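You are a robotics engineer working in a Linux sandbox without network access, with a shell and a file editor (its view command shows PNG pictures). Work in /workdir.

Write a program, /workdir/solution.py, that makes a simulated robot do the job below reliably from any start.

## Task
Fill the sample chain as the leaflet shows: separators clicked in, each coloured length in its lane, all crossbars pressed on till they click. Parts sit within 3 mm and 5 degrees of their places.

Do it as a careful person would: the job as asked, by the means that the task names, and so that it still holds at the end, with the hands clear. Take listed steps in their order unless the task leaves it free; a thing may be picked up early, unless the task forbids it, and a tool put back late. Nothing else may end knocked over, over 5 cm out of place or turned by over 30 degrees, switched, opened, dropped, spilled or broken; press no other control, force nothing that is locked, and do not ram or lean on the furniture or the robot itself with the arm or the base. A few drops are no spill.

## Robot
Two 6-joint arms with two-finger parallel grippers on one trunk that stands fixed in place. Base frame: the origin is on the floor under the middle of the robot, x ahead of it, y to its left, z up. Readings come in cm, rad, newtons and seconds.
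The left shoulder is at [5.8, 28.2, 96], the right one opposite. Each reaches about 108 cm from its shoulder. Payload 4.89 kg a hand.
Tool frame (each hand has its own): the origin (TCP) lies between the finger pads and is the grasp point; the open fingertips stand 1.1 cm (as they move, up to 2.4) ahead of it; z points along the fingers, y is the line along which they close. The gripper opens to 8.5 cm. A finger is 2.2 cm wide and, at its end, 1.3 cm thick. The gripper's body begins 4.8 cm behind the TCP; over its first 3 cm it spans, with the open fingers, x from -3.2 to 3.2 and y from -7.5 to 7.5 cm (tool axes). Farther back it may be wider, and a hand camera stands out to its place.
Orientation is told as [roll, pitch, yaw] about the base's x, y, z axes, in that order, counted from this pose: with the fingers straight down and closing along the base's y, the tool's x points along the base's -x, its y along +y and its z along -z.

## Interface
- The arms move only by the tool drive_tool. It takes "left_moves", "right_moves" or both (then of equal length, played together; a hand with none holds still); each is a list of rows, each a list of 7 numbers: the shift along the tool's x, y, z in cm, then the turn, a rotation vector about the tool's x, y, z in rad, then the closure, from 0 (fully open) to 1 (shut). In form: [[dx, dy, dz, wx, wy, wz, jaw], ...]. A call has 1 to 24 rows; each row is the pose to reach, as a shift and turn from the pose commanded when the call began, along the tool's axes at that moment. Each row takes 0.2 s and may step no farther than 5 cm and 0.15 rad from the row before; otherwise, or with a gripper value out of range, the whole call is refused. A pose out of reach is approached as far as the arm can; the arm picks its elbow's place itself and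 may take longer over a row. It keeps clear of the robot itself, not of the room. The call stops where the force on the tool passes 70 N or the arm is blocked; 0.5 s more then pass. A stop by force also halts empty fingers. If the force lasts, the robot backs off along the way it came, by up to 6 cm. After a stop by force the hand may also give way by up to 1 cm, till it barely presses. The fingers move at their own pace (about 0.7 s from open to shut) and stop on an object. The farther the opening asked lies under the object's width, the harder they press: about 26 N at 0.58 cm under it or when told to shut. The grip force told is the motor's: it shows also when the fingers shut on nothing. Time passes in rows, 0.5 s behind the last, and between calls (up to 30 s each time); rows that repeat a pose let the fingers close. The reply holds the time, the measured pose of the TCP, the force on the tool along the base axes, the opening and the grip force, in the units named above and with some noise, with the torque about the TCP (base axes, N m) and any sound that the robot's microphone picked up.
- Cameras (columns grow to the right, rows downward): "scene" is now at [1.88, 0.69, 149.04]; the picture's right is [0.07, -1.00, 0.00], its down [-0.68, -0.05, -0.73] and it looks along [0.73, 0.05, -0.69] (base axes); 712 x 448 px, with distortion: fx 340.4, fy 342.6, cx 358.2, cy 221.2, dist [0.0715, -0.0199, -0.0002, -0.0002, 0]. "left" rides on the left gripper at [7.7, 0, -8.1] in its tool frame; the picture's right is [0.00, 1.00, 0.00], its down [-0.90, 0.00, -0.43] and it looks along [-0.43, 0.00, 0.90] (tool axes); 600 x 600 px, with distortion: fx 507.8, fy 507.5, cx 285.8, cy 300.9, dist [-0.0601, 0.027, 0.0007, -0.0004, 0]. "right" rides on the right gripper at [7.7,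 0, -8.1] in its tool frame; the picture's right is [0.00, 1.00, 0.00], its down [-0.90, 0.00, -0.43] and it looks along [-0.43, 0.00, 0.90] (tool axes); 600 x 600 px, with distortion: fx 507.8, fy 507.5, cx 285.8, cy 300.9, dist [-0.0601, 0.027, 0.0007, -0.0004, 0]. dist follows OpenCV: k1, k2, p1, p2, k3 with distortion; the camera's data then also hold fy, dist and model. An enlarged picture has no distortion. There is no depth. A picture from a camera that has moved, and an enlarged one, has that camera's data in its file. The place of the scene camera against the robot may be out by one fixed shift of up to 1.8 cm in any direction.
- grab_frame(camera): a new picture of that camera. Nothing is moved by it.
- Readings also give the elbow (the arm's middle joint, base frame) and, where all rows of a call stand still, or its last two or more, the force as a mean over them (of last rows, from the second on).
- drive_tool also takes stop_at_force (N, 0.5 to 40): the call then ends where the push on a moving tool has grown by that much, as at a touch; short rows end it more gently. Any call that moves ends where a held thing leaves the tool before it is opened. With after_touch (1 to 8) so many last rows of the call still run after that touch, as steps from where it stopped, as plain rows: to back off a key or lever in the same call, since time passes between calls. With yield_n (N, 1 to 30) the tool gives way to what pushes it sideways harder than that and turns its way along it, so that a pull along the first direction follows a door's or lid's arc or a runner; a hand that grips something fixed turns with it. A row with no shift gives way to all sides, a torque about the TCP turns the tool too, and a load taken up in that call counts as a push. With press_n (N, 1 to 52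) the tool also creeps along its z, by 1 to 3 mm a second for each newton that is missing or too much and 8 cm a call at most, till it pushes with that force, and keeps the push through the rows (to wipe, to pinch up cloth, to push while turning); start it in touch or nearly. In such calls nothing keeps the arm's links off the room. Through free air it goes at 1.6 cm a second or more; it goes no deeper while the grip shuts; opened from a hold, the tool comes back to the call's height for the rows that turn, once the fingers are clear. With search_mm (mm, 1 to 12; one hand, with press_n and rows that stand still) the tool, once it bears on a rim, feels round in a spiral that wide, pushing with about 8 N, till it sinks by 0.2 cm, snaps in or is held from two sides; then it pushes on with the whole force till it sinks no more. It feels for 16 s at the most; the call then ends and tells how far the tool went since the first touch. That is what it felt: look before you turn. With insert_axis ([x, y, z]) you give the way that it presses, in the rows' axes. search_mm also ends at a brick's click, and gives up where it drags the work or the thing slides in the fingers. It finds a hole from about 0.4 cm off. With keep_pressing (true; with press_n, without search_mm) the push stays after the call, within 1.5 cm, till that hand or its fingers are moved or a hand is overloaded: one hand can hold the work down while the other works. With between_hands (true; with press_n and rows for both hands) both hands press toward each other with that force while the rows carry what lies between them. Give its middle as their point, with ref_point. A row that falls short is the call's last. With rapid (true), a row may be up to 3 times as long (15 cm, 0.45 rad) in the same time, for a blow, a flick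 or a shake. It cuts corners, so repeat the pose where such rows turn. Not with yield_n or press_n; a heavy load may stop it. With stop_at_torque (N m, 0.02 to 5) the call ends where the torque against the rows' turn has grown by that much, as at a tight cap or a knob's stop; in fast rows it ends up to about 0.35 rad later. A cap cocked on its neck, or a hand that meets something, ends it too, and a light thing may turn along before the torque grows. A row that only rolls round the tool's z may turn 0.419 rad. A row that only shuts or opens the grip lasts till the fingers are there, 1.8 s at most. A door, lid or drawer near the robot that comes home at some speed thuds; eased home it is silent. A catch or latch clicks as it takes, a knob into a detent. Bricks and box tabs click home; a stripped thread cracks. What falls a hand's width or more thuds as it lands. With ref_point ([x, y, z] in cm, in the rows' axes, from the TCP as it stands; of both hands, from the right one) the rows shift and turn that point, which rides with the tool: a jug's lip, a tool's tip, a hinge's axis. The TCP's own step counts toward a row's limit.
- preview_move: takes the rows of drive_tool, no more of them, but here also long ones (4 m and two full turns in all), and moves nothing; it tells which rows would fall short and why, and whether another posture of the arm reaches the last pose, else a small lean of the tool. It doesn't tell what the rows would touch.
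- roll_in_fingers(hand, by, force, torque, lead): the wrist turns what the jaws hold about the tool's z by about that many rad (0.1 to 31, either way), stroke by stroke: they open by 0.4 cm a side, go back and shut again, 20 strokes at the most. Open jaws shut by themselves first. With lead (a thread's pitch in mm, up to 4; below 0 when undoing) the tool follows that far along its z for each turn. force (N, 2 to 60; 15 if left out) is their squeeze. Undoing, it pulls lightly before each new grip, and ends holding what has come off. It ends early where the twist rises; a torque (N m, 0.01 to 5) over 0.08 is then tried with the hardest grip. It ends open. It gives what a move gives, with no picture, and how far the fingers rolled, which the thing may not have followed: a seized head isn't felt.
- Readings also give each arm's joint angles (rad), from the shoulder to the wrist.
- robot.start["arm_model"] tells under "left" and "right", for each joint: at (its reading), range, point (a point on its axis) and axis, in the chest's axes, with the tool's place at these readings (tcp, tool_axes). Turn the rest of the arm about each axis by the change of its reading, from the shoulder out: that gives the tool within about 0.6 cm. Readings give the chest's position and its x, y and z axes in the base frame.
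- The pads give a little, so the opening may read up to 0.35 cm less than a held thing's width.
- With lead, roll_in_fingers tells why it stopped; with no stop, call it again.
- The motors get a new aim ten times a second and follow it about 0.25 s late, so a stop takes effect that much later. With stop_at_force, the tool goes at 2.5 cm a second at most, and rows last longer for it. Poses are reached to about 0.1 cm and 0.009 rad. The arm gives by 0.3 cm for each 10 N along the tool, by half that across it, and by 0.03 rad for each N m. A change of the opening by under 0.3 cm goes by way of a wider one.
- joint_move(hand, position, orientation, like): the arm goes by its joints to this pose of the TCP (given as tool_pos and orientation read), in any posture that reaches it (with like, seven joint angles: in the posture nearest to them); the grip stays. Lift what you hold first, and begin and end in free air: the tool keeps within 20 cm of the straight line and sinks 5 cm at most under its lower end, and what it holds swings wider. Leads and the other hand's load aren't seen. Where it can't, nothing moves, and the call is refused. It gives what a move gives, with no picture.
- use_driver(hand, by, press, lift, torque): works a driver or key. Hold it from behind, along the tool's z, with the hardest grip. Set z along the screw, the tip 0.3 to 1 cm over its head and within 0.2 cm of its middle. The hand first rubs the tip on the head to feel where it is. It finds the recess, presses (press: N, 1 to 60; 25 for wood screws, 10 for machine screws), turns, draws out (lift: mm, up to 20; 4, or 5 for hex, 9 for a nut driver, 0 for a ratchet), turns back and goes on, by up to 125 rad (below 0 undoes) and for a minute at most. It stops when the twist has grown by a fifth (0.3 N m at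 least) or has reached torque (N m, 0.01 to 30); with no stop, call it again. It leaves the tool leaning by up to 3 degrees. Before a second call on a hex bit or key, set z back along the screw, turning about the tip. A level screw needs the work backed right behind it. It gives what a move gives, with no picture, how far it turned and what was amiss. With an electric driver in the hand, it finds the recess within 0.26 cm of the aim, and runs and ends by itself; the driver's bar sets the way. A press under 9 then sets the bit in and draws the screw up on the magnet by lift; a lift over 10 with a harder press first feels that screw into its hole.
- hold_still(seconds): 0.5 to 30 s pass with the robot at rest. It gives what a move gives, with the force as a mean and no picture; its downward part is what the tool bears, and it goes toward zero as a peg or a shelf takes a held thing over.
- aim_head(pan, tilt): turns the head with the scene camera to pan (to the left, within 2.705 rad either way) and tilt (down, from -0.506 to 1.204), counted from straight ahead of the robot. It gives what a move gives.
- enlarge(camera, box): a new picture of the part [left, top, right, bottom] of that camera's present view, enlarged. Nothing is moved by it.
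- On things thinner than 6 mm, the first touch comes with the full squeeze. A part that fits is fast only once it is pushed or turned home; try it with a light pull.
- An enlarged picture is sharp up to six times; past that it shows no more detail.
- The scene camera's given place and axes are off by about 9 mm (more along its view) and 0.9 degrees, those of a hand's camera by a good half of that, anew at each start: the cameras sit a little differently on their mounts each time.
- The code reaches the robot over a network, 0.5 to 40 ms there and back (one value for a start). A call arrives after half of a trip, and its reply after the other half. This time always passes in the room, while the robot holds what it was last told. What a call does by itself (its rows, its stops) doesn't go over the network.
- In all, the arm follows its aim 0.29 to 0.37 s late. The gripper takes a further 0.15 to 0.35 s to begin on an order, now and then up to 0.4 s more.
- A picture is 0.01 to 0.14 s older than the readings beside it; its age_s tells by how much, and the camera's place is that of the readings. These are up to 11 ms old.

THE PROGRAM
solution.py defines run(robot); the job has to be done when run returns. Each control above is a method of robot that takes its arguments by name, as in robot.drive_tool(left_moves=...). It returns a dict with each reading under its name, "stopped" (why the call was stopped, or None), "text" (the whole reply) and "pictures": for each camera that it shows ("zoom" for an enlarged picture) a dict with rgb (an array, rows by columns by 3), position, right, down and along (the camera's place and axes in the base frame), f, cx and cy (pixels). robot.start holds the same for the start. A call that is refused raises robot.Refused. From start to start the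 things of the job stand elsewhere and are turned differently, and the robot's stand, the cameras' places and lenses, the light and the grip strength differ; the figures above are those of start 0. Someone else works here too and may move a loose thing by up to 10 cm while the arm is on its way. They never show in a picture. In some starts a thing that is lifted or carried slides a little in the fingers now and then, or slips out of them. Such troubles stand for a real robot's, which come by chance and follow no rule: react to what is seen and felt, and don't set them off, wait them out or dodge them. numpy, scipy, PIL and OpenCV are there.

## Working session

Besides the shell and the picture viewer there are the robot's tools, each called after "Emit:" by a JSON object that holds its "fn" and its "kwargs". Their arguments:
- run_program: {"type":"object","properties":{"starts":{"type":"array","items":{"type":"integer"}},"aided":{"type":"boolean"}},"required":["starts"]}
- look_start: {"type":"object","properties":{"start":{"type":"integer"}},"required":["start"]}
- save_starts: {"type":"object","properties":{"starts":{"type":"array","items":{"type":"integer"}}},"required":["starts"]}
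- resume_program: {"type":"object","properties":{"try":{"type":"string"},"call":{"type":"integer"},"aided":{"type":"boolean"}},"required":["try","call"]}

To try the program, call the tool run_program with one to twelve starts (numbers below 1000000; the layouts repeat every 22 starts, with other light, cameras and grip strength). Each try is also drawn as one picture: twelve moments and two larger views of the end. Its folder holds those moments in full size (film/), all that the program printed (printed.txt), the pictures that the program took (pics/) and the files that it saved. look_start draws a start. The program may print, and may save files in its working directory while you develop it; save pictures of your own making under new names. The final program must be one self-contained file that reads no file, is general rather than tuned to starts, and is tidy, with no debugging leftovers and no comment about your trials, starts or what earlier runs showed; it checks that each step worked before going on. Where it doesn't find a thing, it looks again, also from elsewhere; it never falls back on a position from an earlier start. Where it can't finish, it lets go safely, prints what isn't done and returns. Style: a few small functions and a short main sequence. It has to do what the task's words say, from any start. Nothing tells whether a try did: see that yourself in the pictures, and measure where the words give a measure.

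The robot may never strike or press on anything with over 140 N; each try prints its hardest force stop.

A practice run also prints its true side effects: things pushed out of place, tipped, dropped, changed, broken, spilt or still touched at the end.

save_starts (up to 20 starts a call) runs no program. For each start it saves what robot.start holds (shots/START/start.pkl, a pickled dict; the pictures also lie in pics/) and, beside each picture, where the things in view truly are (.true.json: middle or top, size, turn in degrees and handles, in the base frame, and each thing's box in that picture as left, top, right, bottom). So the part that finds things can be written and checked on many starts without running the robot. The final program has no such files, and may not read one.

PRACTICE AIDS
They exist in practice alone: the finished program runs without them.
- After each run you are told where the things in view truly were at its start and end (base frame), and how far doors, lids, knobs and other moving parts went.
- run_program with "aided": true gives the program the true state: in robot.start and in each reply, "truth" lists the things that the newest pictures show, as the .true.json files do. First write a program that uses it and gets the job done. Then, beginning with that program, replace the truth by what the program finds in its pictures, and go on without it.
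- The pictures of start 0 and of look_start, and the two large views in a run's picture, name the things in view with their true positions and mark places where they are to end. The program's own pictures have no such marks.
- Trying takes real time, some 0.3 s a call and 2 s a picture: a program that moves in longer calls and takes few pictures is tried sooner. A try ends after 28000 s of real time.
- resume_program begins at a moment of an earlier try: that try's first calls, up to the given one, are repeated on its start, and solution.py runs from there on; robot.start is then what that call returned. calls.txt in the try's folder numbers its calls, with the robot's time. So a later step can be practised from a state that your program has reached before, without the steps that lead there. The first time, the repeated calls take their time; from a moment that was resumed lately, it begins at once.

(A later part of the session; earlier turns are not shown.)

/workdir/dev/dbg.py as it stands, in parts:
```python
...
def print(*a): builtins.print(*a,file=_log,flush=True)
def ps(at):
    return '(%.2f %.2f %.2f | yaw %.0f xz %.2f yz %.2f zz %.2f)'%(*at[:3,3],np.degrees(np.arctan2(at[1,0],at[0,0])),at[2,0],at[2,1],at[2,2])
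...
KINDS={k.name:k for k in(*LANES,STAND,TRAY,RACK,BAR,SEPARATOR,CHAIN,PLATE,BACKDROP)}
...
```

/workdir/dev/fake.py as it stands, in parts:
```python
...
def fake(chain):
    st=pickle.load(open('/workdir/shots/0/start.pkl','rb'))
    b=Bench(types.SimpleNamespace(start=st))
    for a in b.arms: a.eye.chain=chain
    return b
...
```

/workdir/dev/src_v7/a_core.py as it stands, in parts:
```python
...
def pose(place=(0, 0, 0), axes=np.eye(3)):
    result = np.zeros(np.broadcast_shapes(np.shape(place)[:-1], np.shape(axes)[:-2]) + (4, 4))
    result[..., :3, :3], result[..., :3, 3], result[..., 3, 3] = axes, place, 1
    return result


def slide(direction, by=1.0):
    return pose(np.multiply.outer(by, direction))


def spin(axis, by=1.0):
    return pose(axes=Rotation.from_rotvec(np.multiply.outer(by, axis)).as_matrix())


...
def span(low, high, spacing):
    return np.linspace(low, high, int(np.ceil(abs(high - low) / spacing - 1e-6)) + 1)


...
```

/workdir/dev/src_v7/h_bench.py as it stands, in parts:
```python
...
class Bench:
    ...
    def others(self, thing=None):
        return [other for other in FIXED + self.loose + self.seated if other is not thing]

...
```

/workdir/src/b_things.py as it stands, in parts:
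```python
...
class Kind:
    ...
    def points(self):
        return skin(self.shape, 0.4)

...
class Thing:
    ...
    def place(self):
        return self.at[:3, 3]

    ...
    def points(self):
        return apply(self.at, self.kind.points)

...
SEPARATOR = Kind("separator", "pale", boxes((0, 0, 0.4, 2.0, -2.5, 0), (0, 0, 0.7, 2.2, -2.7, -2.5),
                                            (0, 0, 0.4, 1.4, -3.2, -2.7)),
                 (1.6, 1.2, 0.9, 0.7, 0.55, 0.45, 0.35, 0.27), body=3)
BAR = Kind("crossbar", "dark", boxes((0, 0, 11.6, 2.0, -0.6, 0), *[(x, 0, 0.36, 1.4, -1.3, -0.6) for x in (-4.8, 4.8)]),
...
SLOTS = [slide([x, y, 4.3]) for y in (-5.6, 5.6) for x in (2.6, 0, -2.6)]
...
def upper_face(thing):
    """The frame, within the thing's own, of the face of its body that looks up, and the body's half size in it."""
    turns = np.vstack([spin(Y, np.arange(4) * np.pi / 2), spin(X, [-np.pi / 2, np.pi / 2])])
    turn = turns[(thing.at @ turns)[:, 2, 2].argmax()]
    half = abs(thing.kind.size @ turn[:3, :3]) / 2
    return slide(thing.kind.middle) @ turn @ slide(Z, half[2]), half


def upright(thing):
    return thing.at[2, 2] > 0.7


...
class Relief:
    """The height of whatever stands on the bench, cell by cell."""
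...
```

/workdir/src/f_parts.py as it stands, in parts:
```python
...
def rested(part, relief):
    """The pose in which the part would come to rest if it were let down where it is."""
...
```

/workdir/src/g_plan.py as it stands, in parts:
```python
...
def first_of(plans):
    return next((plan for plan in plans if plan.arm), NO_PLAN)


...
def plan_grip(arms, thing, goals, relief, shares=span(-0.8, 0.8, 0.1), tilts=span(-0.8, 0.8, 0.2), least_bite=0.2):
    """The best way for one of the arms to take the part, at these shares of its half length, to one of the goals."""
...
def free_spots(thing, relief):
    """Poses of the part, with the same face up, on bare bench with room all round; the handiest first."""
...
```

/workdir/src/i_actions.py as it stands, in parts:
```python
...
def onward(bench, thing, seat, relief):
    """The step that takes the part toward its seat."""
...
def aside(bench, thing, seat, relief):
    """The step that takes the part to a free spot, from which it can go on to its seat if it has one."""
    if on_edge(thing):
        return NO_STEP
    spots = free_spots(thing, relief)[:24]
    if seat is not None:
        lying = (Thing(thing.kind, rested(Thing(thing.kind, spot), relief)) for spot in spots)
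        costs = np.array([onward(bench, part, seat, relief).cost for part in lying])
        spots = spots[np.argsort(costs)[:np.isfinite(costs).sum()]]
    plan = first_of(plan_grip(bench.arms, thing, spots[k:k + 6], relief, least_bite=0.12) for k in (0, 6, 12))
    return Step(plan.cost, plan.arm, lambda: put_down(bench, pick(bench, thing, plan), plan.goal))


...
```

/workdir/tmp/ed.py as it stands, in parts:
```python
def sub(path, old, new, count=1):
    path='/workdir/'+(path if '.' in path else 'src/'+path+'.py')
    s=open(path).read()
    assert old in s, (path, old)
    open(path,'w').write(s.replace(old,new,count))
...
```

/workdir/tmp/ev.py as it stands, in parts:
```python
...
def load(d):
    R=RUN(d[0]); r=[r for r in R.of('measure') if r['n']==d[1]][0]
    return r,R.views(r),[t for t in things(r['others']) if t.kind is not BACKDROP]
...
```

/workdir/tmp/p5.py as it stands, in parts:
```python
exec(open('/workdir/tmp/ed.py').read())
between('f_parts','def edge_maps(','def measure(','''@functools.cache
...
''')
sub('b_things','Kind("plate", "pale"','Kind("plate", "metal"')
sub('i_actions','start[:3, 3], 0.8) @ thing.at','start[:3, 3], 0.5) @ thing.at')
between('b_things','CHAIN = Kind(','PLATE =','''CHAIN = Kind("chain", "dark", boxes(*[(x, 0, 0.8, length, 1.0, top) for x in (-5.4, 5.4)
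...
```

```bash
cd /workdir && cat dev/rec.py && cat tmp/t2.py && cat dev/mk.py
```

```text
# offline access to the records of a dev run
import pickle,glob,json,time,sys,os
exec(compile(''.join(open(f).read() for f in sorted(glob.glob('/workdir/src/*.py')) if 'z_main' not in f),'src','exec'))
np.set_printoptions(precision=2, suppress=True, linewidth=190)
KINDS={k.name:k for k in globals().values() if isinstance(k,Kind)}|{k.name:k for k in LANES}
class E_(Eye):
    def __init__(s,n,c,m,t): s.name,s.chain,s.mount,s.tint=n,c,m,t
def ps(at): return '(%.2f %.2f %.2f | yaw %.0f xz %.2f yz %.2f zz %.2f)'%(*at[:3,3],np.degrees(np.arctan2(at[1,0],at[0,0])),at[2,0],at[2,1],at[2,2])
class Run:
    def __init__(s,name):
        s.name=name; s.dir=f'/workdir/runs/{name}'; s.rec=pickle.load(open(s.dir+'/rec.pkl','rb'))
        calls=[int(l.split()[0]) for l in open(s.dir+'/calls.txt') if 'enlarge' in l]
        files=sorted(glob.glob(s.dir+'/pics/*_zoom.png'),key=lambda f:int(os.path.basename(f).split('_')[0]))
        s.file=dict(zip(calls,files)); s.ok=len(calls)==len(files)
    def of(s,what,name=None): return [r for r in s.rec if r['what']==what and (name is None or name in (r['thing'][0] if 'thing' in r else r.get('kind','')))]
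    def view(s,v):
        f=s.file[v['n']]; d=json.load(open(f[:-3]+'json')); d['rgb']=cv2.imread(f)[:,:,::-1].copy()
        w=View(d,E_(v['name'],v['chain'],v['mount'],v['tint']),[Thing(hand(round(o,1)),at) for at,o in v['own']]); w.rgb=d['rgb']; w.n=v['n']; return w
    def views(s,r): return [s.view(v) for v in r['views']]
def things(l): return [Thing(KINDS[n],at) for n,at in l]
def runs(n): return [Run(os.path.basename(d)) for d in sorted(glob.glob('/workdir/runs/%03d_start*'%n),key=lambda d:int(d.split('start')[1])) if os.path.exists(d+'/rec.pkl')]
def tplace(t,eye): return apply(inverse(eye.chain),t['centre'])*[1,1,0]+Z*(t['centre'][2]-74)
def middle(thing): return apply(thing.at,np.array([thing.kind.shape[:,0].min(0),thing.kind.shape[:,1].max(0)]).mean(0))
def terr(thing,truth,eye):
    key={'rack':'cable rest','tray':'crossbar stand','stand':'separator stand'}.get(thing.kind.name,thing.kind.name.split()[0])
    c=[t for t in truth or [] if (t['name']==key or (thing.kind.round and key in t['name']))]
    if not c: return np.full(3,99.),None
    t=min(c,key=lambda t:np.linalg.norm(tplace(t,eye)-middle(thing))); return middle(thing)-tplace(t,eye),t
def sheet(ims,cols,size=None,out='/workdir/tmp/v.png'):
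    ims=[np.uint8(np.clip(i*255,0,255)) if i.dtype!=np.uint8 else i for i in ims]
    if size: ims=[cv2.resize(i,None,fx=size/i.shape[1],fy=size/i.shape[1],interpolation=cv2.INTER_AREA if size<i.shape[1] else cv2.INTER_CUBIC) for i in ims]
    h=max(i.shape[0] for i in ims); w=max(i.shape[1] for i in ims); W=np.zeros((h*((len(ims)+cols-1)//cols),w*cols,3),np.uint8)
    for k,i in enumerate(ims): W[k//cols*h:k//cols*h+i.shape[0],k%cols*w:k%cols*w+i.shape[1]]=i if i.ndim==3 else i[...,None]
    cv2.imwrite(out,W[:,:,::-1])
def lab(im,t,s=.5):
    im=im.copy(); cv2.putText(im,t,(3,int(26*s)),0,s,(255,0,0),1 if s<.6 else 2); return im
def draw(v,ts,im=None,col=(255,0,255)):
    im=v.rgb.copy() if im is None else im
    for t in ts:
        p,_,_=outline(t.kind,apply(inverse(t.at),v.pose[:3,3]))
        for u in v.project(apply(t.at,p)):
            if abs(u).max()<5000: cv2.circle(im,tuple(int(round(c*8)) for c in u),6,col,-1,cv2.LINE_AA,3)
    return im
def crop(v,p,cm,size=200,im=None):
    im=v.rgb if im is None else im; u=v.project(np.array([p]))[0]; h=cm*float(v.scale(p))/2; k=size/(2*h)
    return cv2.warpAffine(im,np.array([[k,0,-(u[0]-h)*k],[0,k,-(u[1]-h)*k]]),(size,size),flags=cv2.INTER_CUBIC)
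__name__='x'; exec(open('/workdir/tmp/t1.py').read()); cv2.setNumThreads(1)
OUT=[]
def things(l): return [Thing(KINDS[n],at) for n,at in l]
def pick(bench,thing,plan):
    OUT.append('pick(%.1f b%.2f w%.1f)'%(plan.cost,plan.bite,plan.opening)); bench.loose.remove(thing); plan.arm.load=Thing(thing.kind,plan.held); plan.arm.fakepose=plan.tool; return plan.arm
def put_down(bench,arm,goal): OUT.append('up' if goal[2,2]>.9 else 'down'); bench.loose.append(Thing(arm.load.kind,goal,True))
def put_anywhere(bench,arm):
    relief=Relief(bench.others()); _,goal=placing(arm,arm.load,free_spots(Thing(SEPARATOR,arm.fakepose@arm.load.at),relief)[:60],relief); OUT.append('FISHED'); put_down(bench,arm,goal)
def drag(bench,thing,plan):
    OUT.append('drag(%.1f %.1f)'%tuple((plan.goal[:3,3]-plan.tool[:3,3])[:2])); bench.tried.append(plan.tool[:3,3])
    thing.at=plan.goal@inverse(plan.tool)@thing.at; thing.at=rested(thing,Relief(bench.others(thing)))
def trial(chain,others,at,seated=None):
    b=fake(chain); O=[t for t in things(others) if t.kind not in(CHAIN,PLATE,BACKDROP)]
    O=[t for t in O if not(t.kind is SEPARATOR and (in_chain(t) or t.at[2,2]<.99)) and not (t.kind is not SEPARATOR and t.kind.depths and in_chain(t))]
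    th=Thing(SEPARATOR,at,True); b.loose=[th]; b.seated=[Thing(t.kind,t.at) for t in O]+[Thing(SEPARATOR,s) for s in SLOTS[:seated or 0]]; n=len(b.seated); OUT.clear(); t=time.time()
    for k in range(7):
        try: advance(b)
        except Failed as e: OUT.append('FAILED'); break
        if len(b.seated)>n: OUT.append('ok'); break
    else: OUT.append('LOOP')
    return 'mid %s xz %.2f yz %.2f zz %.2f  '%(apply(at,SEPARATOR.middle).round(1),*at[2,:3])+' '.join(OUT)+' %.0fs'%(time.time()-t)
F=[pickle.load(open(f,'rb')) for f in sorted(glob.glob('/workdir/tmp/fallen_*.pkl'))]
if sys.argv[2]=='real':
    for name,n,chain,others,at in F[int(sys.argv[1])::2]: print(name[9:],n,trial(chain,others,at),flush=True)
if sys.argv[2]=='new':
    for name,n,chain,others,at in F:
        if name.startswith(sys.argv[1]): print(name[9:],n,trial(chain,others,at),flush=True)
import sys,glob,re
# mk.py clean | mk.py [exp.py [run ncall]]
src=''.join(open(f).read() for f in sorted(glob.glob('/workdir/src/*.py')))
if sys.argv[1:2]!=['clean']:
    src+=open('/workdir/dev/dbg.py').read()
    if len(sys.argv)>2:
        import pickle,json,numpy as np
        run,n=sys.argv[2],int(sys.argv[3])
        st=[r for r in pickle.load(open(f'/workdir/runs/{run}/rec.pkl','rb')) if r['what']=='state' and r['n']==n][-1]
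        lens={c:json.load(open(f'/workdir/runs/{run}/pics/000_{c}.json')) for c in('left','right','scene')}
        import base64
        src+=f'''
import base64
ST=pickle.loads(base64.b64decode({base64.b64encode(pickle.dumps(st))!r}))
LENS={lens!r}
def resumed(robot):
    robot.start=dict(robot.start); robot.start.update(robot.hold_still(seconds=0.5))
    robot.start['pictures']={{c:dict(l,rgb=np.zeros((448,712,3) if c=='scene' else (600,600,3),np.uint8)) for c,l in LENS.items()}}
    b=Bench(robot); _S['n']+=ST['n']
    for e in [b.head]+[a.eye for a in b.arms]: e.chain,e.mount,e.tint=ST['cal'][e.name]
    for a,o in zip(b.arms,ST['opening']): a.opening=o
    b.head_told=ST['told']; b.loose,b.seated=([Thing(KINDS[n],at) for n,at in ST[k]] for k in('loose','seated'))
    for t in b.seated: t.at=min((s for k,s in SEATS if k is t.kind),key=lambda s:abs(s-t.at).sum())
    return b
'''
    if len(sys.argv)>1: src+=open(sys.argv[1]).read()
open('/workdir/solution.py','w').write(src); compile(src,'solution.py','exec'); print(len(src.splitlines()),'lines')
```

```bash
cd /workdir && cat tmp/t1.py && cat > tmp/u1.py <<'E'
__name__='x'; exec(open('/workdir/tmp/t1.py').read()); cv2.setNumThreads(1)
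R=pickle.load(open('/workdir/runs/024_start64/rec.pkl','rb'))
for r in R:
    if r['what']=='state' and r['n'] in (632,695,718,741,763,611):
        b=fake(r['cal']['right'][0]); b.loose=[Thing(KINDS[n],a,True) for n,a in r['loose']]; b.seated=[Thing(KINDS[n],a) for n,a in r['seated']]
        th=[t for t in b.loose if t.kind is SEPARATOR and not upright(t)][0]; rel=Relief(b.others(th))
        t=time.time(); c=onward(b,th,SLOTS[5],rel).cost; t1=time.time()-t
        face,half=upper_face(th)
        rs=Thing(SEPARATOR,rested(th,rel))
        print(r['n'],ps(th.at),c,'%.2fs'%t1,'rested',ps(rs.at),onward(b,rs,SLOTS[5],rel).cost, 'top',(th.at@face)[:3,3],half, 'low',th.points[:,2].min())
E
OMP_NUM_THREADS=1 python3 tmp/u1.py
```

```text
exec(open('/workdir/dev/fake.py').read())
import resource
def state_bench(run,k):
    st=[r for r in pickle.load(open(f'/workdir/runs/{run}/rec.pkl','rb')) if r['what']=='state'][k]
    b=fake(st['cal']['left'][0]); b.loose,b.seated=([Thing(KINDS[n],at,True) for n,at in st[k] if KINDS[n] is not BACKDROP] for k in('loose','seated'))
    for t in b.seated: t.at=min((s for k,s in SEATS if k is t.kind),key=lambda s:abs(s-t.at).sum())
    return b
LOG=[]
def pick(bench,thing,plan):
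    print('  PICK',plan.arm.name,thing.kind.name,ps(thing.at),'cost %.2f open %.1f'%(plan.cost,plan.opening),'toolz',plan.tool[:3,2],'held',plan.held[:3,3],'->',ps(plan.goal))
    bench.loose.remove(thing); plan.arm.load=Thing(thing.kind,plan.held); return plan.arm
def hover(bench,plan): return plan.arm
def lift(bench,arm,thing,plan): return pick(bench,thing,plan)
def put_down(bench,arm,goal): bench.loose.append(Thing(arm.load.kind,goal,True))
def click_in(bench,arm,seat): bench.seated.append(Thing(arm.load.kind,seat))
def lay(bench,arm,goal): bench.loose.append(Thing(arm.load.kind,LANES[arm.load.kind].copy(),True))
def hand_over(bench,arm,offer): return arm
def drag(bench,thing,plan):
    print('  DRAG',plan.arm.name,thing.kind.name,ps(thing.at),'tool',ps(plan.tool),'by',plan.goal[:3,3]-plan.tool[:3,3]); bench.tried.append(plan.tool[:3,3])
    if thing.kind is BAR and on_edge(thing): thing.at=levelled(thing.at)@slide(Z,-.6)@spin(X,np.pi)
    thing.at=slide(plan.goal[:3,3]-plan.tool[:3,3])@thing.at; thing.at=rested(thing,Relief(bench.others(thing)))
def play(b,n=40):
    for k in range(n):
        if not b.empty_seats(): print('DONE'); return
        t=time.time()
        try: advance(b)
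        except Failed as e: print('FAILED',e); return
        if time.time()-t>2: print('     %.1fs'%(time.time()-t))
if __name__=='__main__':
  for run in sys.argv[1:]:
    print('==',run); t=time.time(); play(state_bench(run,0)); print('total %.0fs rss %.0f'%(time.time()-t,resource.getrusage(0).ru_maxrss/1e3))
611 (0.9 -21.9 0.2 | yaw -118 xz -1.00 yz 0.04 zz -0.07) inf 0.75s rested (0.9 -21.9 0.2 | yaw -88 xz -1.00 yz -0.00 zz -0.06) inf top [  1.01 -23.46   0.69] [1.6  1.1  0.35] low -0.01446690061556316
632 (0.9 -21.9 0.2 | yaw -118 xz -1.00 yz 0.04 zz -0.07) inf 0.76s rested (0.9 -21.9 0.2 | yaw -88 xz -1.00 yz -0.00 zz -0.06) inf top [  1.01 -23.46   0.69] [1.6  1.1  0.35] low -0.01446690061556316
695 (1.1 -21.9 0.2 | yaw 87 xz 1.00 yz -0.00 zz -0.07) inf 0.76s rested (1.1 -21.9 0.2 | yaw 88 xz 1.00 yz -0.00 zz -0.06) inf top [  1.03 -23.45   0.65] [1.6  1.1  0.35] low -0.009207276211009169
718 (1.1 -21.9 0.2 | yaw 99 xz 1.00 yz 0.02 zz -0.08) inf 0.78s rested (1.1 -21.9 0.2 | yaw 88 xz 1.00 yz -0.00 zz -0.06) inf top [  0.99 -23.51   0.67] [1.6  1.1  0.35] low -0.011526259456955179
741 (1.1 -21.9 0.2 | yaw -71 xz -1.00 yz -0.03 zz -0.08) inf 0.66s rested (1.1 -21.9 0.2 | yaw -91 xz -1.00 yz -0.00 zz -0.06) inf top [  1.11 -23.52   0.7 ] [1.6  1.1  0.35] low -0.013462102999290126
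763 (0.9 -22.0 0.2 | yaw -86 xz -1.00 yz -0.00 zz -0.08) inf 0.75s rested (0.9 -22.0 0.2 | yaw -87 xz -1.00 yz -0.00 zz -0.06) inf top [  0.95 -23.55   0.66] [1.6  1.1  0.35] low -0.009831950922814858
```

```bash
cd /workdir && cat > tmp/u1.py <<'E'
__name__='x'; exec(open('/workdir/tmp/t1.py').read()); cv2.setNumThreads(1)
np.set_printoptions(precision=2,suppress=True)
R=pickle.load(open('/workdir/runs/024_start64/rec.pkl','rb'))
for r in R:
    if r['what']=='state' and r['n'] in (695,):
        b=fake(r['cal']['right'][0]); b.loose=[Thing(KINDS[n],a,True) for n,a in r['loose']]; b.seated=[Thing(KINDS[n],a) for n,a in r['seated']]
        for t in b.loose: print(t.kind.name,ps(t.at))
        th=[t for t in b.loose if t.kind is SEPARATOR and not upright(t)][0]; rel=Relief(b.others(th))
        for spot in free_spots(th,rel)[:24]:
            part=Thing(SEPARATOR,rested(Thing(SEPARATOR,spot),rel))
            plan = plan_grip(b.arms, part, free_spots(Thing(SEPARATOR, np.eye(4)), rel)[:16], rel, span(-0.6, 0.6, 0.3))
            print(spot[:3,3],spot[:3,2],part.at[:3,3],part.at[:3,2],plan.cost, plan.arm and (plan.arm.name,plan.tool[:3,2],plan.tool[:3,1],plan.bite,plan.opening))
E
OMP_NUM_THREADS=1 python3 tmp/u1.py
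```

```text
blue length (24.7 6.4 2.0 | yaw 86 xz -0.00 yz 0.00 zz 1.00)
grey length (21.1 6.7 2.1 | yaw 86 xz 0.00 yz 0.00 zz 1.00)
orange length (17.5 7.0 2.2 | yaw 86 xz -0.00 yz 0.00 zz 1.00)
green length (13.9 7.2 2.0 | yaw 86 xz -0.00 yz 0.00 zz 1.00)
stand (-1.3 30.3 0.6 | yaw 161 xz 0.00 yz -0.00 zz 1.00)
rack (19.3 6.9 0.4 | yaw 86 xz 0.00 yz 0.00 zz 1.00)
tray (6.1 -33.5 0.4 | yaw 2 xz 0.00 yz 0.00 zz 1.00)
crossbar (16.3 -19.1 1.3 | yaw 102 xz 0.00 yz 0.00 zz 1.00)
crossbar (-9.5 -5.6 1.3 | yaw 90 xz 0.00 yz 0.00 zz 1.00)
crossbar (-6.5 -28.1 2.0 | yaw 122 xz -0.14 yz 0.00 zz 0.99)
crossbar (1.7 -33.6 2.4 | yaw 92 xz -0.00 yz -0.00 zz 1.00)
crossbar (12.9 -37.4 2.3 | yaw 113 xz 0.20 yz -0.00 zz 0.98)
separator (1.1 -21.9 0.2 | yaw 87 xz 1.00 yz -0.00 zz -0.07)
[ -1.   -22.     0.35] [-1.  0.  0.] [ -0.98 -22.     0.19] [-1.    0.   -0.06] inf None
[ -1.   -22.     0.35] [ 1. -0.  0.] [ -1.02 -22.     0.19] [ 1.   -0.   -0.06] inf None
[ -1.   -22.     0.35] [0. 1. 0.] [ -1.   -22.02   0.19] [ 0.    1.   -0.06] inf None
[  1.   -22.     0.35] [-1.  0.  0.] [  1.02 -22.     0.19] [-1.    0.   -0.06] inf None
[  1.   -22.     0.35] [ 1. -0.  0.] [  0.98 -22.     0.19] [ 1.   -0.   -0.06] inf None
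[  1.   -22.     0.35] [0. 1. 0.] [  1.   -22.02   0.19] [ 0.    1.   -0.06] 7.247121388243384 ('right', array([-0.  , -0.76, -0.65]), array([-1.,  0.,  0.]), np.float64(0.2688102037362455), np.float64(2.7))
[  3.   -22.     0.35] [0. 1. 0.] [  3.   -22.02   0.19] [ 0.    1.   -0.06] inf None
[  3.   -22.     0.35] [ 1. -0.  0.] [  2.98 -22.     0.19] [ 1.   -0.   -0.06] inf None
[  3.   -22.     0.35] [-1.  0.  0.] [  3.02 -22.     0.19] [-1.    0.   -0.06] inf None
[ -3.   -22.     0.35] [-1.  0.  0.] [ -2.98 -22.     0.19] [-1.    0.   -0.06] inf None
[ -1.   -24.     0.35] [-1.  0.  0.] [ -0.98 -24.     0.19] [-1.    0.   -0.06] inf None
[ -1.   -24.     0.35] [-0. -1.  0.] [ -1.   -23.98   0.19] [-0.   -1.   -0.06] 6.538233009532905 ('right', array([ 0.  ,  0.76, -0.65]), array([ 1., -0.,  0.]), np.float64(0.2935763588166258), np.float64(3.1))
[  1.   -24.     0.35] [-1.  0.  0.] [  1.02 -24.     0.19] [-1.    0.   -0.06] inf None
[  1.   -24.     0.35] [-0. -1.  0.] [  1.   -23.98   0.19] [-0.   -1.   -0.06] 6.539589241666549 ('right', array([ 0.  ,  0.76, -0.65]), array([ 1., -0.,  0.]), np.float64(0.2935763588166258), np.float64(3.1))
[  1.   -24.     0.35] [ 1. -0.  0.] [  0.98 -24.     0.19] [ 1.   -0.   -0.06] 6.551448685490841 ('right', array([-0.76,  0.  , -0.65]), array([0., 1., 0.]), np.float64(0.2935763588166258), np.float64(3.6))
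[  5.   -22.     0.35] [-1.  0.  0.] [  5.02 -22.     0.19] [-1.    0.   -0.06] inf None
[  5.   -22.     0.35] [ 1. -0.  0.] [  4.98 -22.     0.19] [ 1.   -0.   -0.06] inf None
[  5.   -22.     0.35] [0. 1. 0.] [  5.   -22.02   0.19] [ 0.    1.   -0.06] inf None
[  3.   -24.     0.35] [ 1. -0.  0.] [  2.98 -24.     0.19] [ 1.   -0.   -0.06] inf None
[  3.   -24.     0.35] [-0. -1.  0.] [  3.   -23.98   0.19] [-0.   -1.   -0.06] 6.140898013087454 ('right', array([ 0.  ,  0.76, -0.65]), array([ 1., -0.,  0.]), np.float64(0.2935763588166258), np.float64(3.6))
[  3.   -24.     0.35] [-1.  0.  0.] [  3.02 -24.     0.19] [-1.    0.   -0.06] inf None
[ -3.   -24.     0.35] [-1.  0.  0.] [ -2.98 -24.     0.19] [-1.    0.   -0.06] inf None
[ -3.   -24.     0.35] [-0. -1.  0.] [ -3.   -23.98   0.19] [-0.   -1.   -0.06] 6.536827274054181 ('right', array([ 0.  ,  0.76, -0.65]), array([ 1., -0.,  0.]), np.float64(0.2935763588166258), np.float64(3.1))
[  5.   -24.     0.35] [-1.  0.  0.] [  5.02 -24.     0.19] [-1.    0.   -0.06] inf None
```

```bash
cd /workdir && python3 tmp/lg.py 024_start66 145 345 | cut -c1-300; echo ======; python3 tmp/lg.py 024_start66 754 860 | cut -c1-300
```

```text
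fit 0.48 [0.02 0.12 0.02] 
#149 PICK right crossbar cost 1.04 open 3.4 toolz [-0. -0. -1.]  -> (-1.00 -22.00 1.30 | 0 zz 1.00) bite 0.90  tooly [-1. 0.03 0.] #155 grip w 2.00 f 43 tool [-0.45 -17.46 3.8]  #156 put_down fit 0.75 [0.06 -0.08 0.] 
#164 PICK left sep cost 0.02 open 3.6 toolz [-0. 0. -1.]  -> (2.60 -5.60 4.30 | 180 zz 1.00) bite 1.60  tooly [0.5 0.87 0.] #170 grip w 1.99 f 43 tool [1.86 23.65 4.76]  
Trying again: forced drop row 9 of 10 at [2.39 -5.93 10.64]. #188 M- 
#194 Ml sep sup 1.52 (3.79 -1.40 1.19 | yaw -89 xz -0.98 yz -0.01 zz -0.21) err [0.02 -0.09 0.02] t 102 
#194 DRAG left sep at (3.44 -2.89 4.26 | yaw 180 xz 0.00 yz 0.00 zz -1.00) by [-1.8 -3.12 0.] 
#207 Ml sep sup 1.21 (3.55 -1.63 1.49 | yaw 137 xz 0.98 yz 0.14 zz -0.13) err [0.02 -0.05 0.2] t 103 
#207 DRAG left sep at (2.89 -3.77 4.44 | yaw 180 xz 0.00 yz 0.00 zz -1.00) by [-0. -2.8 0.] 
#220 Ml sep sup 1.12 (3.54 -1.62 1.51 | yaw 145 xz 0.97 yz 0.19 zz -0.14) err [0.01 -0.04 0.23] t 103 
#220 DRAG left sep at (3.46 -2.86 4.46 | yaw 180 xz 0.00 yz 0.00 zz -1.00) by [-0. -2.8 0.] 
#234 Ml sep sup 1.17 (3.53 -1.66 1.25 | yaw 93 xz 0.98 yz 0.01 zz -0.19) err [-0.07 -0.07 0.05] t 103 
#234 DRAG left sep at (2.34 -2.87 4.29 | yaw 180 xz 0.00 yz 0.00 zz -1.00) by [0. -2.8 0.] 
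#248 Ml sep sup 1.13 (3.62 -1.70 1.19 | yaw -86 xz -0.98 yz -0.01 zz -0.21) err [-0.08 -0.1 0.03] t 103 
#248 DRAG left sep at (3.33 -4.09 4.26 | yaw 180 xz 0.00 yz 0.00 zz -1.00) by [-1.4 -2.42 0.] 
#265 Mr sep sup 1.59 (3.29 -1.72 1.19 | yaw -90 xz -0.98 yz -0.00 zz -0.21) err [0.01 -0.01 0.02] t 103 
#265 DRAG left sep at (2.38 -2.92 4.26 | yaw 180 xz 0.00 yz 0.00 zz -1.00) by [-0. -2.8 0.] 
#281 Ml sep sup 1.27 (3.35 -1.67 1.18 | yaw -89 xz -0.97 yz -0.00 zz -0.22) err [-0.07 -0.06 0.04] t 103 
#281 DRAG left sep at (3.05 -1.96 4.27 | yaw 180 xz 0.00 yz 0.00 zz -1.00) by [-0. -2.8 0.] 
#294 Ml sep sup 1.16 (3.40 -1.71 1.19 | yaw -87 xz -0.97 yz -0.01 zz -0.23) err [-0.02 -0.1 0.06] t 103 
#294 DRAG left sep at (3.39 -4.08 4.29 | yaw 180 xz 0.00 yz 0.00 zz -1.00) by [-1.4 -2.42 0.] 
#310 Mr sep sup 1.87 (2.43 -3.28 1.67 | yaw -110 xz -0.99 yz 0.05 zz -0.13) err [0.05 0.01 0.07] t 96 fit 0.99 [0.08 0.01 0.07] 
#313 PICK right sep cost 3.05 open 4.1 toolz [-0.05 -0.13 -0.99]  -> (15.00 -24.00 0.35 | 90 xz -1.00 yz 0.00 zz -0.00) bite 0.42  tooly [-0.01 -0.99 0.13] #319 grip w 3.24 f 43 tool [2.51 -4.64 3.97]  #320 put_down fit 0.72 [0.07 -0.02 0.] 
#330 PICK left sep cost 0.02 open 3.6 toolz [-0. 0. -1.]  -> (2.60 -5.60 4.30 | 180 zz 1.00) bite 1.60  tooly [0.5 0.87 0.] #336 grip w 1.99 f 43 tool [-2.06 25.82 4.71]  #341 press SNAP fit 0.72 [0.04 0.02 0.] 
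#345 PICK left sep cost 0.02 open 3.6 toolz [-0. 0. -1.]  -> (0.00 -5.60 4.30 | 180 zz 1.00) bite 1.60  tooly [0.5 0.87 0.] 
======
fit 0.94 [-0.02 0.04 0.01] 
#758 PICK left sep cost 2.51 open 4.6 toolz [-0.05 0.04 -1.]  -> (5.00 36.00 0.35 | 90 xz -1.00 yz 0.00 zz -0.00) bite 0.22  tooly [-0.9 0.43 0.07] #765 grip gently w 3.23 f 11 tool [-4.37 21.27 2.49]  #766 put_down 
#778 Ml sep sup 1.73 (4.92 35.97 0.21 | yaw 108 xz -1.00 yz -0.02 zz -0.06) err [-0.04 -0.06 0.01] t 94 fit 0.85 [-0.01 -0.04 0.01] 
#782 PICK left sep cost 6.73 open 3.6 toolz [-0.01 0.76 -0.65]  -> (13.00 -22.00 3.20 | 0 zz 1.00) bite 0.29  tooly [1. -0.01 -0.02] #789 grip w 2.02 f 43 tool [4.96 35.53 2.43]  #790 put_down 
#806 Mr sep sup 1.00 (12.93 -22.00 3.16 | yaw 1 xz 0.00 yz -0.01 zz 1.00) err [0.01 0.08 -0.04] t 0 fit 0.65 [0.01 0.05 -0.04] 
#808 PICK right sep cost 0.26 open 3.6 toolz [0. -0.01 -1.]  -> (-2.60 5.60 4.30 | 0 zz 1.00) bite 1.60  tooly [-0.01 1. -0.01] #814 grip w 1.99 f 42 tool [12.94 -21.94 3.97]  
Trying again: forced drop row 3 of 10 at [4.2 -6.63 10.39]. 
#838 Mr sep sup 2.18 (13.04 -23.51 0.20 | yaw 22 xz -1.00 yz -0.01 zz -0.07) err [-0.01 0.07 0.01] t 94 Traceback (most recent call last): File "solution.py", line 1654, in run try: globals().get('experiment',_run)(r) ~~~~~~~~~~~~~~~~~~~~~~~~~~~~~~~~^^^ File "solution.py", line 1551, in run fill(ben
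```

```bash
cd /workdir && python3 tmp/lg.py 024_start78 300 980 | cut -c1-280
```

```text
fit 0.77 [-0.01 -0.02 0.] 
#302 PICK left sep cost 0.02 open 3.6 toolz [-0. -0. -1.]  -> (-2.60 -5.60 4.30 | 180 zz 1.00) bite 1.60  tooly [0.55 0.84 -0.] #308 grip w 2.01 f 43 tool [-3.5 31.71 4.76]  
Trying again: forced drop row 7 of 12 at [-2.35 1.09 10.64]. 
#329 Mr sep sup 1.63 (-1.52 2.52 1.50 | yaw -85 xz -0.93 yz 0.37 zz -0.08) err [0.11 -0.1 0.03] t 94 
#329 DRAG left sep at (0.05 2.45 4.35 | yaw 150 xz 0.00 yz 0.00 zz -1.00) by [0. 3.6 0.] 
#350 Mr sep sup 1.76 (-1.45 2.74 1.25 | yaw -44 xz -1.00 yz 0.04 zz -0.05) err [-0.01 -0.09 0.03] t 94 
#350 DRAG left sep at (0.73 3.13 4.07 | yaw 150 xz 0.00 yz 0.00 zz -1.00) by [1.16 0.34 0.] 
#365 Ml sep sup 1.64 (-0.92 2.75 1.24 | yaw -19 xz -1.00 yz 0.01 zz -0.04) err [-0.08 0.02 0.01] t 94 
#365 DRAG left sep at (-0.78 2.65 3.81 | yaw 90 xz 0.00 yz 0.20 zz -0.98) by [0.7 0.06 0.] 
#383 Mr sep sup 1.69 (-0.24 2.70 1.29 | yaw -127 xz 1.00 yz 0.05 zz -0.04) err [0.01 -0.09 0.05] t 94 
#386 PICK left sep cost 0.00 open 3.7 toolz [0.1 0. -1.]  -> None bite 0.15  tooly [0.99 0.01 0.1] #394 grip gently w 2.76 f 2 tool [1.13 2.9 3.65]  
Trying again: the fingers missed the sep. 
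#413 Mr sep sup 1.57 (-0.04 2.77 1.28 | yaw 45 xz -1.00 yz -0.04 zz -0.04) err [0.11 -0.04 0.04] t 94 
#423 Ml sep sup 1.79 (-0.04 2.74 1.20 | yaw -11 xz -1.00 yz 0.01 zz -0.07) err [-0.01 0.03 0.01] t 94 
#424 PICK left sep cost 0.00 open 3.7 toolz [0.1 0. -1.]  -> None bite 0.15  tooly [0.99 0.01 0.1] #431 grip gently w 3.11 f 7 tool [1.38 2.92 3.61]  
Trying again: the sep slipped out. 
#451 Mr sep sup 1.51 (-0.15 2.77 1.29 | yaw -125 xz 1.00 yz 0.06 zz -0.04) err [0.1 -0.06 0.06] t 94 
#461 Ml sep sup 1.76 (-0.12 2.73 1.21 | yaw 164 xz 1.00 yz -0.02 zz -0.06) err [0.01 0. 0.] t 94 
#462 PICK left sep cost 0.00 open 3.7 toolz [0.1 0. -1.]  -> None bite 0.15  tooly [1. 0. 0.1] #470 grip gently w 3.00 f 9 tool [1.14 2.85 3.61]  
Trying again: the sep slipped out. 
#490 Mr sep sup 1.57 (-0.01 2.86 1.27 | yaw -154 xz 1.00 yz 0.02 zz -0.03) err [0.15 -0.08 0.02] t 94 
#500 Ml sep sup 1.81 (-0.04 2.83 1.23 | yaw 144 xz 1.00 yz -0.05 zz -0.07) err [-0.01 -0.02 0.05] t 94 
#501 PICK left sep cost 0.00 open 3.7 toolz [0.1 0. -1.]  -> None bite 0.15  tooly [0.99 -0. 0.1] #509 l  at [1.21 2.7 3.75] load None F [-0.2 0.5 2.5] w 2.66 None  2 (left hand): the held thing left the tool #509 grip gently w 2.66 f 1 tool [1.21 2.7 3.75]  
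Trying again: the fingers missed the sep. 
#528 Mr sep sup 1.48 (0.04 2.87 1.30 | yaw 48 xz -1.00 yz -0.04 zz -0.03) err [0.1 -0.1 0.05] t 94 
#535 Mr sep sup 1.66 (0.00 2.86 1.27 | yaw -0 xz -1.00 yz -0.00 zz -0.03) err [0.06 -0.1 0.02] t 94 
#535 DRAG right sep at (2.50 2.84 4.06 | yaw 180 xz 0.00 yz 0.00 zz -1.00) by [-0.22 -0.03 0.] 
#551 Ml sep sup 1.65 (-0.16 2.76 1.23 | yaw -146 xz 1.00 yz 0.04 zz -0.06) err [-0.02 -0.07 0.03] t 94 
#552 PICK left sep cost 0.00 open 3.7 toolz [0.1 0. -1.]  -> None bite 0.15  tooly [1. -0. 0.1] #560 grip gently w 2.72 f 3 tool [1.2 2.68 3.66]  
Trying again: the sep slipped out. 
#580 Mr sep sup 1.49 (0.23 2.87 1.25 | yaw 29 xz -1.00 yz -0.03 zz -0.05) err [0.09 -0.08 0.02] t 94 
#587 Mr sep sup 1.66 (0.20 2.89 1.28 | yaw -48 xz -1.00 yz 0.04 zz -0.04) err [0.06 -0.06 0.05] t 94 
#587 DRAG right sep at (2.10 3.78 4.09 | yaw 180 xz 0.00 yz 0.00 zz -1.00) by [-0.43 -0.07 -0.] 
#600 Mr sep sup 1.51 (-0.12 2.75 1.23 | yaw 155 xz 0.99 yz -0.05 zz -0.10) err [0.12 -0.06 0.09] t 94 
#603 PICK left sep cost 0.00 open 3.7 toolz [0.1 0. -1.]  -> None bite 0.15  tooly [0.99 0.01 0.1] #611 grip gently w 2.73 f 3 tool [1.16 2.82 3.68]  
Trying again: the sep slipped out. 
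#631 Mr sep sup 1.56 (0.03 2.79 1.27 | yaw 11 xz -1.00 yz -0.01 zz -0.03) err [0.08 -0.04 0.02] t 94 
#638 Mr sep sup 1.56 (0.02 2.77 1.26 | yaw -14 xz -1.00 yz 0.01 zz -0.04) err [0.08 -0.07 0.02] t 94 
#638 DRAG right sep at (2.52 2.77 4.06 | yaw 180 xz 0.00 yz 0.00 zz -1.00) by [-0.24 0.03 0.] 
#654 Ml sep sup 1.83 (-0.26 2.73 1.23 | yaw -33 xz -1.00 yz 0.04 zz -0.06) err [-0.03 -0. 0.02] t 94 
#655 PICK left sep cost 0.00 open 3.7 toolz [0.1 0. -1.]  -> None bite 0.15  tooly [1. 0. 0.1] #663 grip gently w 3.01 f 0 tool [1.07 2.74 3.59]  
Trying again: the fingers missed the sep. 
#682 Mr sep sup 0.92 (1.58 2.75 1.24 | yaw 24 xz -1.00 yz -0.02 zz -0.05) err [0.03 -0.03 0.02] t 94 
#682 DRAG right sep at (3.18 2.72 4.06 | yaw 180 xz 0.00 yz 0.00 zz -1.00) by [-1.8 0.08 0.] 
#695 Mr sep sup 1.06 (1.41 2.71 1.49 | yaw 27 xz -1.00 yz -0.04 zz -0.08) err [0.06 0.04 0.32] t 94 
#695 DRAG right sep at (2.98 1.78 4.36 | yaw 180 xz 0.00 yz 0.00 zz -1.00) by [-1.8 3.12 0.] 
#712 Ml sep sup 1.28 (0.91 3.35 1.22 | yaw -23 xz -1.00 yz 0.03 zz -0.07) err [-0.06 -0.03 0.04] t 94 
#712 DRAG right sep at (3.10 3.91 4.08 | yaw 180 xz 0.00 yz 0.00 zz -1.00) by [-1.13 -0.5 0.] 
#728 Mr sep sup 1.55 (-0.31 2.87 1.25 | yaw -29 xz -1.00 yz 0.03 zz -0.05) err [0.05 -0.05 0.02] t 94 
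#732 PICK left sep cost 0.00 open 3.7 toolz [0.1 0. -1.]  -> None bite 0.15  tooly [1. 0. 0.1] #737 grip gently w 2.76 f 2 tool [1.05 2.79 3.66]  
Trying again: the fingers missed the sep. 
#756 Mr sep sup 1.55 (-0.04 2.86 1.29 | yaw 47 xz -1.00 yz -0.03 zz -0.03) err [0.12 -0.08 0.04] t 94 
#766 Ml sep sup 1.84 (-0.03 2.83 1.24 | yaw 139 xz 1.00 yz -0.05 zz -0.06) err [0.01 0. 0.04] t 94 
#767 PICK left sep cost 0.00 open 3.7 toolz [0.1 0. -1.]  -> None bite 0.15  tooly [1. 0. 0.1] #774 grip gently w 3.11 f 6 tool [1.24 2.93 3.57]  
Trying again: the sep slipped out. 
#794 Mr sep sup 1.56 (0.02 2.87 1.30 | yaw 50 xz -1.00 yz -0.03 zz -0.03) err [0.07 -0.05 0.05] t 94 
#804 Ml sep sup 1.68 (0.01 2.82 1.21 | yaw 165 xz 1.00 yz -0.02 zz -0.07) err [-0.05 -0.01 0.02] t 94 
#804 DRAG left sep at (-0.15 2.53 3.82 | yaw 90 xz 0.00 yz 0.20 zz -0.98) by [-0.23 -0.01 0.] 
#817 Ml sep sup 1.84 (-0.07 2.87 1.21 | yaw 161 xz 1.00 yz -0.02 zz -0.07) err [-0.04 0.02 0.03] t 94 
#818 PICK left sep cost 0.00 open 3.7 toolz [0.1 0. -1.]  -> None bite 0.15  tooly [0.99 -0. 0.1] #826 grip gently w 2.66 f 2 tool [1.32 2.83 3.72]  
Trying again: the fingers missed the sep. 
#845 Mr sep sup 1.45 (0.13 2.90 1.24 | yaw 35 xz -1.00 yz -0.04 zz -0.05) err [0.08 -0.05 0.03] t 94 
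#855 Ml sep sup 1.82 (0.14 2.87 1.27 | yaw 129 xz 1.00 yz -0.06 zz -0.05) err [-0.03 0.02 0.05] t 94 
#855 DRAG left sep at (1.73 1.66 4.10 | yaw 150 xz 0.00 yz 0.00 zz -1.00) by [-0.34 -0.05 0.] 
#869 Ml sep sup 1.70 (-0.34 2.82 1.20 | yaw -11 xz -1.00 yz 0.01 zz -0.06) err [-0.11 -0.02 0.] t 94 
#870 PICK left sep cost 0.00 open 3.7 toolz [0.1 0. -1.]  -> None bite 0.15  tooly [1. -0. 0.1] #878 grip gently w 2.77 f 2 tool [1.04 2.82 3.67]  
Trying again: the fingers missed the sep. 
#897 Mr sep sup 1.48 (-0.13 2.80 1.25 | yaw 10 xz -1.00 yz -0.01 zz -0.04) err [0.02 -0.12 0.01] t 94 
#907 Ml sep sup 1.72 (-0.05 2.73 1.20 | yaw -10 xz -1.00 yz 0.02 zz -0.09) err [-0.02 -0.08 0.04] t 94 
#908 PICK left sep cost 0.00 open 3.7 toolz [0.1 0. -1.]  -> None bite 0.15  tooly [0.99 0.01 0.1] #915 grip gently w 3.16 f 6 tool [1.31 2.89 3.6]  
Trying again: the sep slipped out. 
#935 Mr sep sup 1.53 (-0.17 2.80 1.26 | yaw 30 xz -1.00 yz -0.02 zz -0.04) err [0.09 -0.12 0.03] t 94 
#945 Ml sep sup 1.77 (-0.17 2.76 1.19 | yaw 179 xz 1.00 yz -0.00 zz -0.07) err [-0.03 -0.07 0.01] t 94 
#946 PICK left sep cost 0.00 open 3.7 toolz [0.1 0. -1.]  -> None bite 0.15  tooly [1. 0. 0.1] #953 grip gently w 3.19 f 8 tool [1.31 2.8 3.56]  #954 put_anywhere #954 put_down fit 0.78 [-0.01 0.03 0.] 
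#961 PICK left sep cost 0.03 open 3.6 toolz [-0. -0. -1.]  -> (-2.60 -5.60 4.30 | 180 zz 1.00) bite 1.60  tooly [0.55 0.84 -0.] #967 grip w 2.00 f 43 tool [3.24 34.12 4.8]  #973 press SNAP fit 0.66 [-0.05 -0.05 0.] 
#977 PICK left sep cost 0.02 open 3.6 toolz [-0. -0. -1.]  -> (2.60 5.60 4.30 | 180 zz 1.00) bite 1.60  tooly [0.55 0.83 -0.] 
```

```bash
cd /workdir && cp -r src dev/src_v8 && cat tmp/ed.py && python3 - <<'E'
exec(open('/workdir/tmp/ed.py').read())
sub('i_actions','''    spots = free_spots(thing, relief)[:24]
    if seat is not None:
        lying =''','''    spots = free_spots(thing, relief)[:120]
    if seat is not None:
        spots = spots[np.linalg.norm(spots[:, :3, 3] - thing.place, axis=1) > 3.0][::len(spots) // 25 + 1]
        lying =''')
sub('i_actions','''    plan = first_of(plan_grip(bench.arms, thing, spots[k:k + 6], relief, least_bite=0.12) for k in (0, 6, 12))
''','''    plan = first_of(plan_grip(bench.arms, thing, some, relief, least_bite=0.12) for some in np.split(spots[:24], [4, 12]))
''')
E
cat > tmp/u2.py <<'E'
__name__='x'; exec(open('/workdir/tmp/t1.py').read()); cv2.setNumThreads(1)
np.set_printoptions(precision=2,suppress=True)
rng=np.random.default_rng(0)
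for run in sys.argv[1:]:
  R=pickle.load(open(f'/workdir/runs/{run}/rec.pkl','rb')); done=[]
  for r in R:
    if r['what']=='state':
        b=fake(r['cal']['right'][0]); b.loose=[Thing(KINDS[n],a,True) for n,a in r['loose']]; b.seated=[Thing(KINDS[n],a) for n,a in r['seated']]
        L=[t for t in b.loose if t.kind is SEPARATOR and not upright(t) and t.place[2]<.5 and not any(np.linalg.norm(t.place-p)<5 for p in done)]
        if not L or len(done)>=2: continue
        th=L[0]; done.append(th.place); rel=Relief(b.others(th)); t=time.time()
        st=aside(b,th,SLOTS[5],rel); t=time.time()-t
        if st.cost==np.inf: print(run,r['n'],'NO STEP'); continue
        plan=[c.cell_contents for c in st.do.__closure__ if isinstance(c.cell_contents,Plan)][0]
        cs=[]
        for k in range(4):
            at=slide(rng.normal(0,.12,3)*[1,1,0]+plan.goal[:3,3])@spin(Z,rng.normal(0,.04))@pose(axes=plan.goal[:3,:3])
            at=rested(Thing(SEPARATOR,at),rel)@spin(Z,rng.normal(0,.02))@spin(Y,rng.normal(0,.01))
            cs.append(onward(b,Thing(SEPARATOR,at),SLOTS[5],rel).cost)
        print(run,r['n'],th.place,'->',plan.goal[:3,3],plan.goal[:3,2],'cost %.1f %.0fs'%(st.cost,t),np.array(cs),flush=True)
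E
(OMP_NUM_THREADS=1 python3 tmp/u2.py 024_start64 024_start66 024_start78 024_start65 024_start67 & OMP_NUM_THREADS=1 python3 tmp/u2.py 024_start68 024_start69 024_start72 024_start73 024_start74; wait)
```

```text
def sub(path, old, new, count=1):
    path='/workdir/'+(path if '.' in path else 'src/'+path+'.py')
    s=open(path).read()
    assert old in s, (path, old)
    open(path,'w').write(s.replace(old,new,count))
def between(path, a, b, new):
    path='/workdir/'+(path if '.' in path else 'src/'+path+'.py')
    s=open(path).read(); i=s.index(a); j=s.index(b,i) if b else len(s)
    open(path,'w').write(s[:i]+new+s[j:])
024_start68 261 [  1.09 -20.52   0.16] -> [ -3.   -22.     0.35] [ 1.  0. -0.] cost 1.9 14s [8.52 8.87 8.39 8.97]
024_start64 208 [  1.02 -21.9    0.41] -> [ -3.   -24.     0.35] [-0. -1. -0.] cost 1.5 19s [8.56 9.14 8.52 8.55]
024_start68 685 [ -5.34 -25.62   0.22] -> [13.   34.    0.35] [ 0.  1. -0.] cost 1.7 17s [8.14 8.15 8.3  8.31]
024_start64 263 [ 7.   21.92  0.39] -> [ 7.   40.    0.35] [-1.  0. -0.] cost 1.3 13s [8.78 8.7  9.79 9.04]
024_start69 250 [-7.5  26.29  0.44] -> [ 7.   30.    0.35] [-1.  0. -0.] cost 2.0 11s [9.55 8.5  9.06 9.55]
024_start69 382 [ 5.08 21.92  0.34] -> [ 9.   36.    0.35] [-0. -1. -0.] cost 1.4 11s [8.24 8.14 8.26 8.24]
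024_start66 326 NO STEP
024_start66 410 [-2.62 21.62  0.21] -> [ 9.   40.    0.35] [ 0.  1. -0.] cost 2.6 14s [8.17 8.26 8.13 8.17]
024_start72 832 [10.29 17.6   0.23] -> [-3.   44.    0.35] [-0. -1. -0.] cost 2.1 10s [8.24 8.22 8.19 8.23]
024_start78 959 [15.02 31.97  0.37] -> [11.   40.    0.35] [-1.  0.  0.] cost 1.4 11s [8.42 8.5   inf 8.42]
024_start72 863 [-3.09 41.95  0.43] -> [ 5.   44.    0.35] [-0. -1. -0.] cost 1.4 9s [8.15 8.2  8.31 8.2 ]
024_start78 1056 [11.18 22.04  0.19] -> [ 3.   42.    0.35] [-0. -1. -0.] cost 1.4 10s [8.24 8.22 8.19 8.24]
024_start73 448 [14.98 18.03  0.35] -> [11.   24.    0.35] [-0. -1. -0.] cost 1.4 14s [ inf  inf  inf 8.62]
024_start65 180 [11.03 -4.46  0.22] -> [-3.   32.    0.35] [-0. -1. -0.] cost 3.1 16s [8.13 8.18 8.29 8.17]
024_start73 492 [-3.12 22.56  0.21] -> [17.   30.    0.35] [-0. -1. -0.] cost 2.4 17s [8.32  inf 8.32  inf]
024_start65 237 [ 1.52 24.95  0.21] -> [-5.   30.    0.35] [ 1.  0. -0.] cost 2.5 13s [8.61 8.08 8.14 8.08]
024_start74 191 [-2.99 22.01  0.4 ] -> [13.   30.    0.35] [-0. -1.  0.] cost 1.4 10s [8.34  inf 8.11 8.14]
024_start67 406 [ -2.89 -21.93   0.24] -> [-5.   28.    0.35] [ 1. -0.  0.] cost 1.6 13s [8.06  inf 8.05  inf]
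024_start74 392 [ 9.01 25.99  0.35] -> [15.   28.    0.35] [ 0.  1. -0.] cost 1.4 10s [8.08 8.16 8.23  inf]
024_start67 430 [-3.17 25.38  0.23] -> [-3.   34.    0.35] [0. 1. 0.] cost 1.5 11s [8.26 9.42 8.07 8.12]
```

```bash
cd /workdir && python3 - <<'E'
exec(open('/workdir/tmp/ed.py').read())
sub('b_things','0.55, 0.45, 0.35, 0.27)','0.55, 0.46, 0.41, 0.35, 0.27)')
E
(OMP_NUM_THREADS=1 python3 tmp/u2.py 024_start66 024_start78  024_start67 & OMP_NUM_THREADS=1 python3 tmp/u2.py  024_start73 024_start74; wait)
```

```text
024_start73 448 [14.98 18.03  0.35] -> [11.   24.    0.35] [-0. -1. -0.] cost 1.4 14s [ inf  inf  inf 8.67]
024_start66 326 NO STEP
024_start66 410 [-2.62 21.62  0.21] -> [ 9.   40.    0.35] [ 0.  1. -0.] cost 2.6 14s [8.12 8.1  8.08 8.13]
024_start73 492 [-3.12 22.56  0.21] -> [13.   26.    0.35] [-0. -1. -0.] cost 2.4 18s [8.27 8.27 8.54 8.57]
024_start78 959 [15.02 31.97  0.37] -> [-7.   24.    0.35] [-1.  0.  0.] cost 1.4 12s [8.13 8.12 8.37 8.36]
024_start74 191 [-2.99 22.01  0.4 ] -> [13.   30.    0.35] [-0. -1.  0.] cost 1.4 12s [8.1  8.23 8.14 8.11]
024_start78 1056 [11.18 22.04  0.19] -> [ 3.   42.    0.35] [-0. -1. -0.] cost 1.4 12s [8.18 8.18 8.13 8.19]
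024_start74 392 [ 9.01 25.99  0.35] -> [15.   28.    0.35] [ 0.  1. -0.] cost 1.4 12s [8.16 8.06 8.21 8.17]
024_start67 406 [ -2.89 -21.93   0.24] -> [-5.   28.    0.35] [ 1. -0.  0.] cost 1.6 15s [7.99 8.1  8.03 8.06]
024_start67 430 [-3.17 25.38  0.23] -> [-3.   34.    0.35] [0. 1. 0.] cost 1.5 11s [8.05 8.07 8.1  8.13]
```

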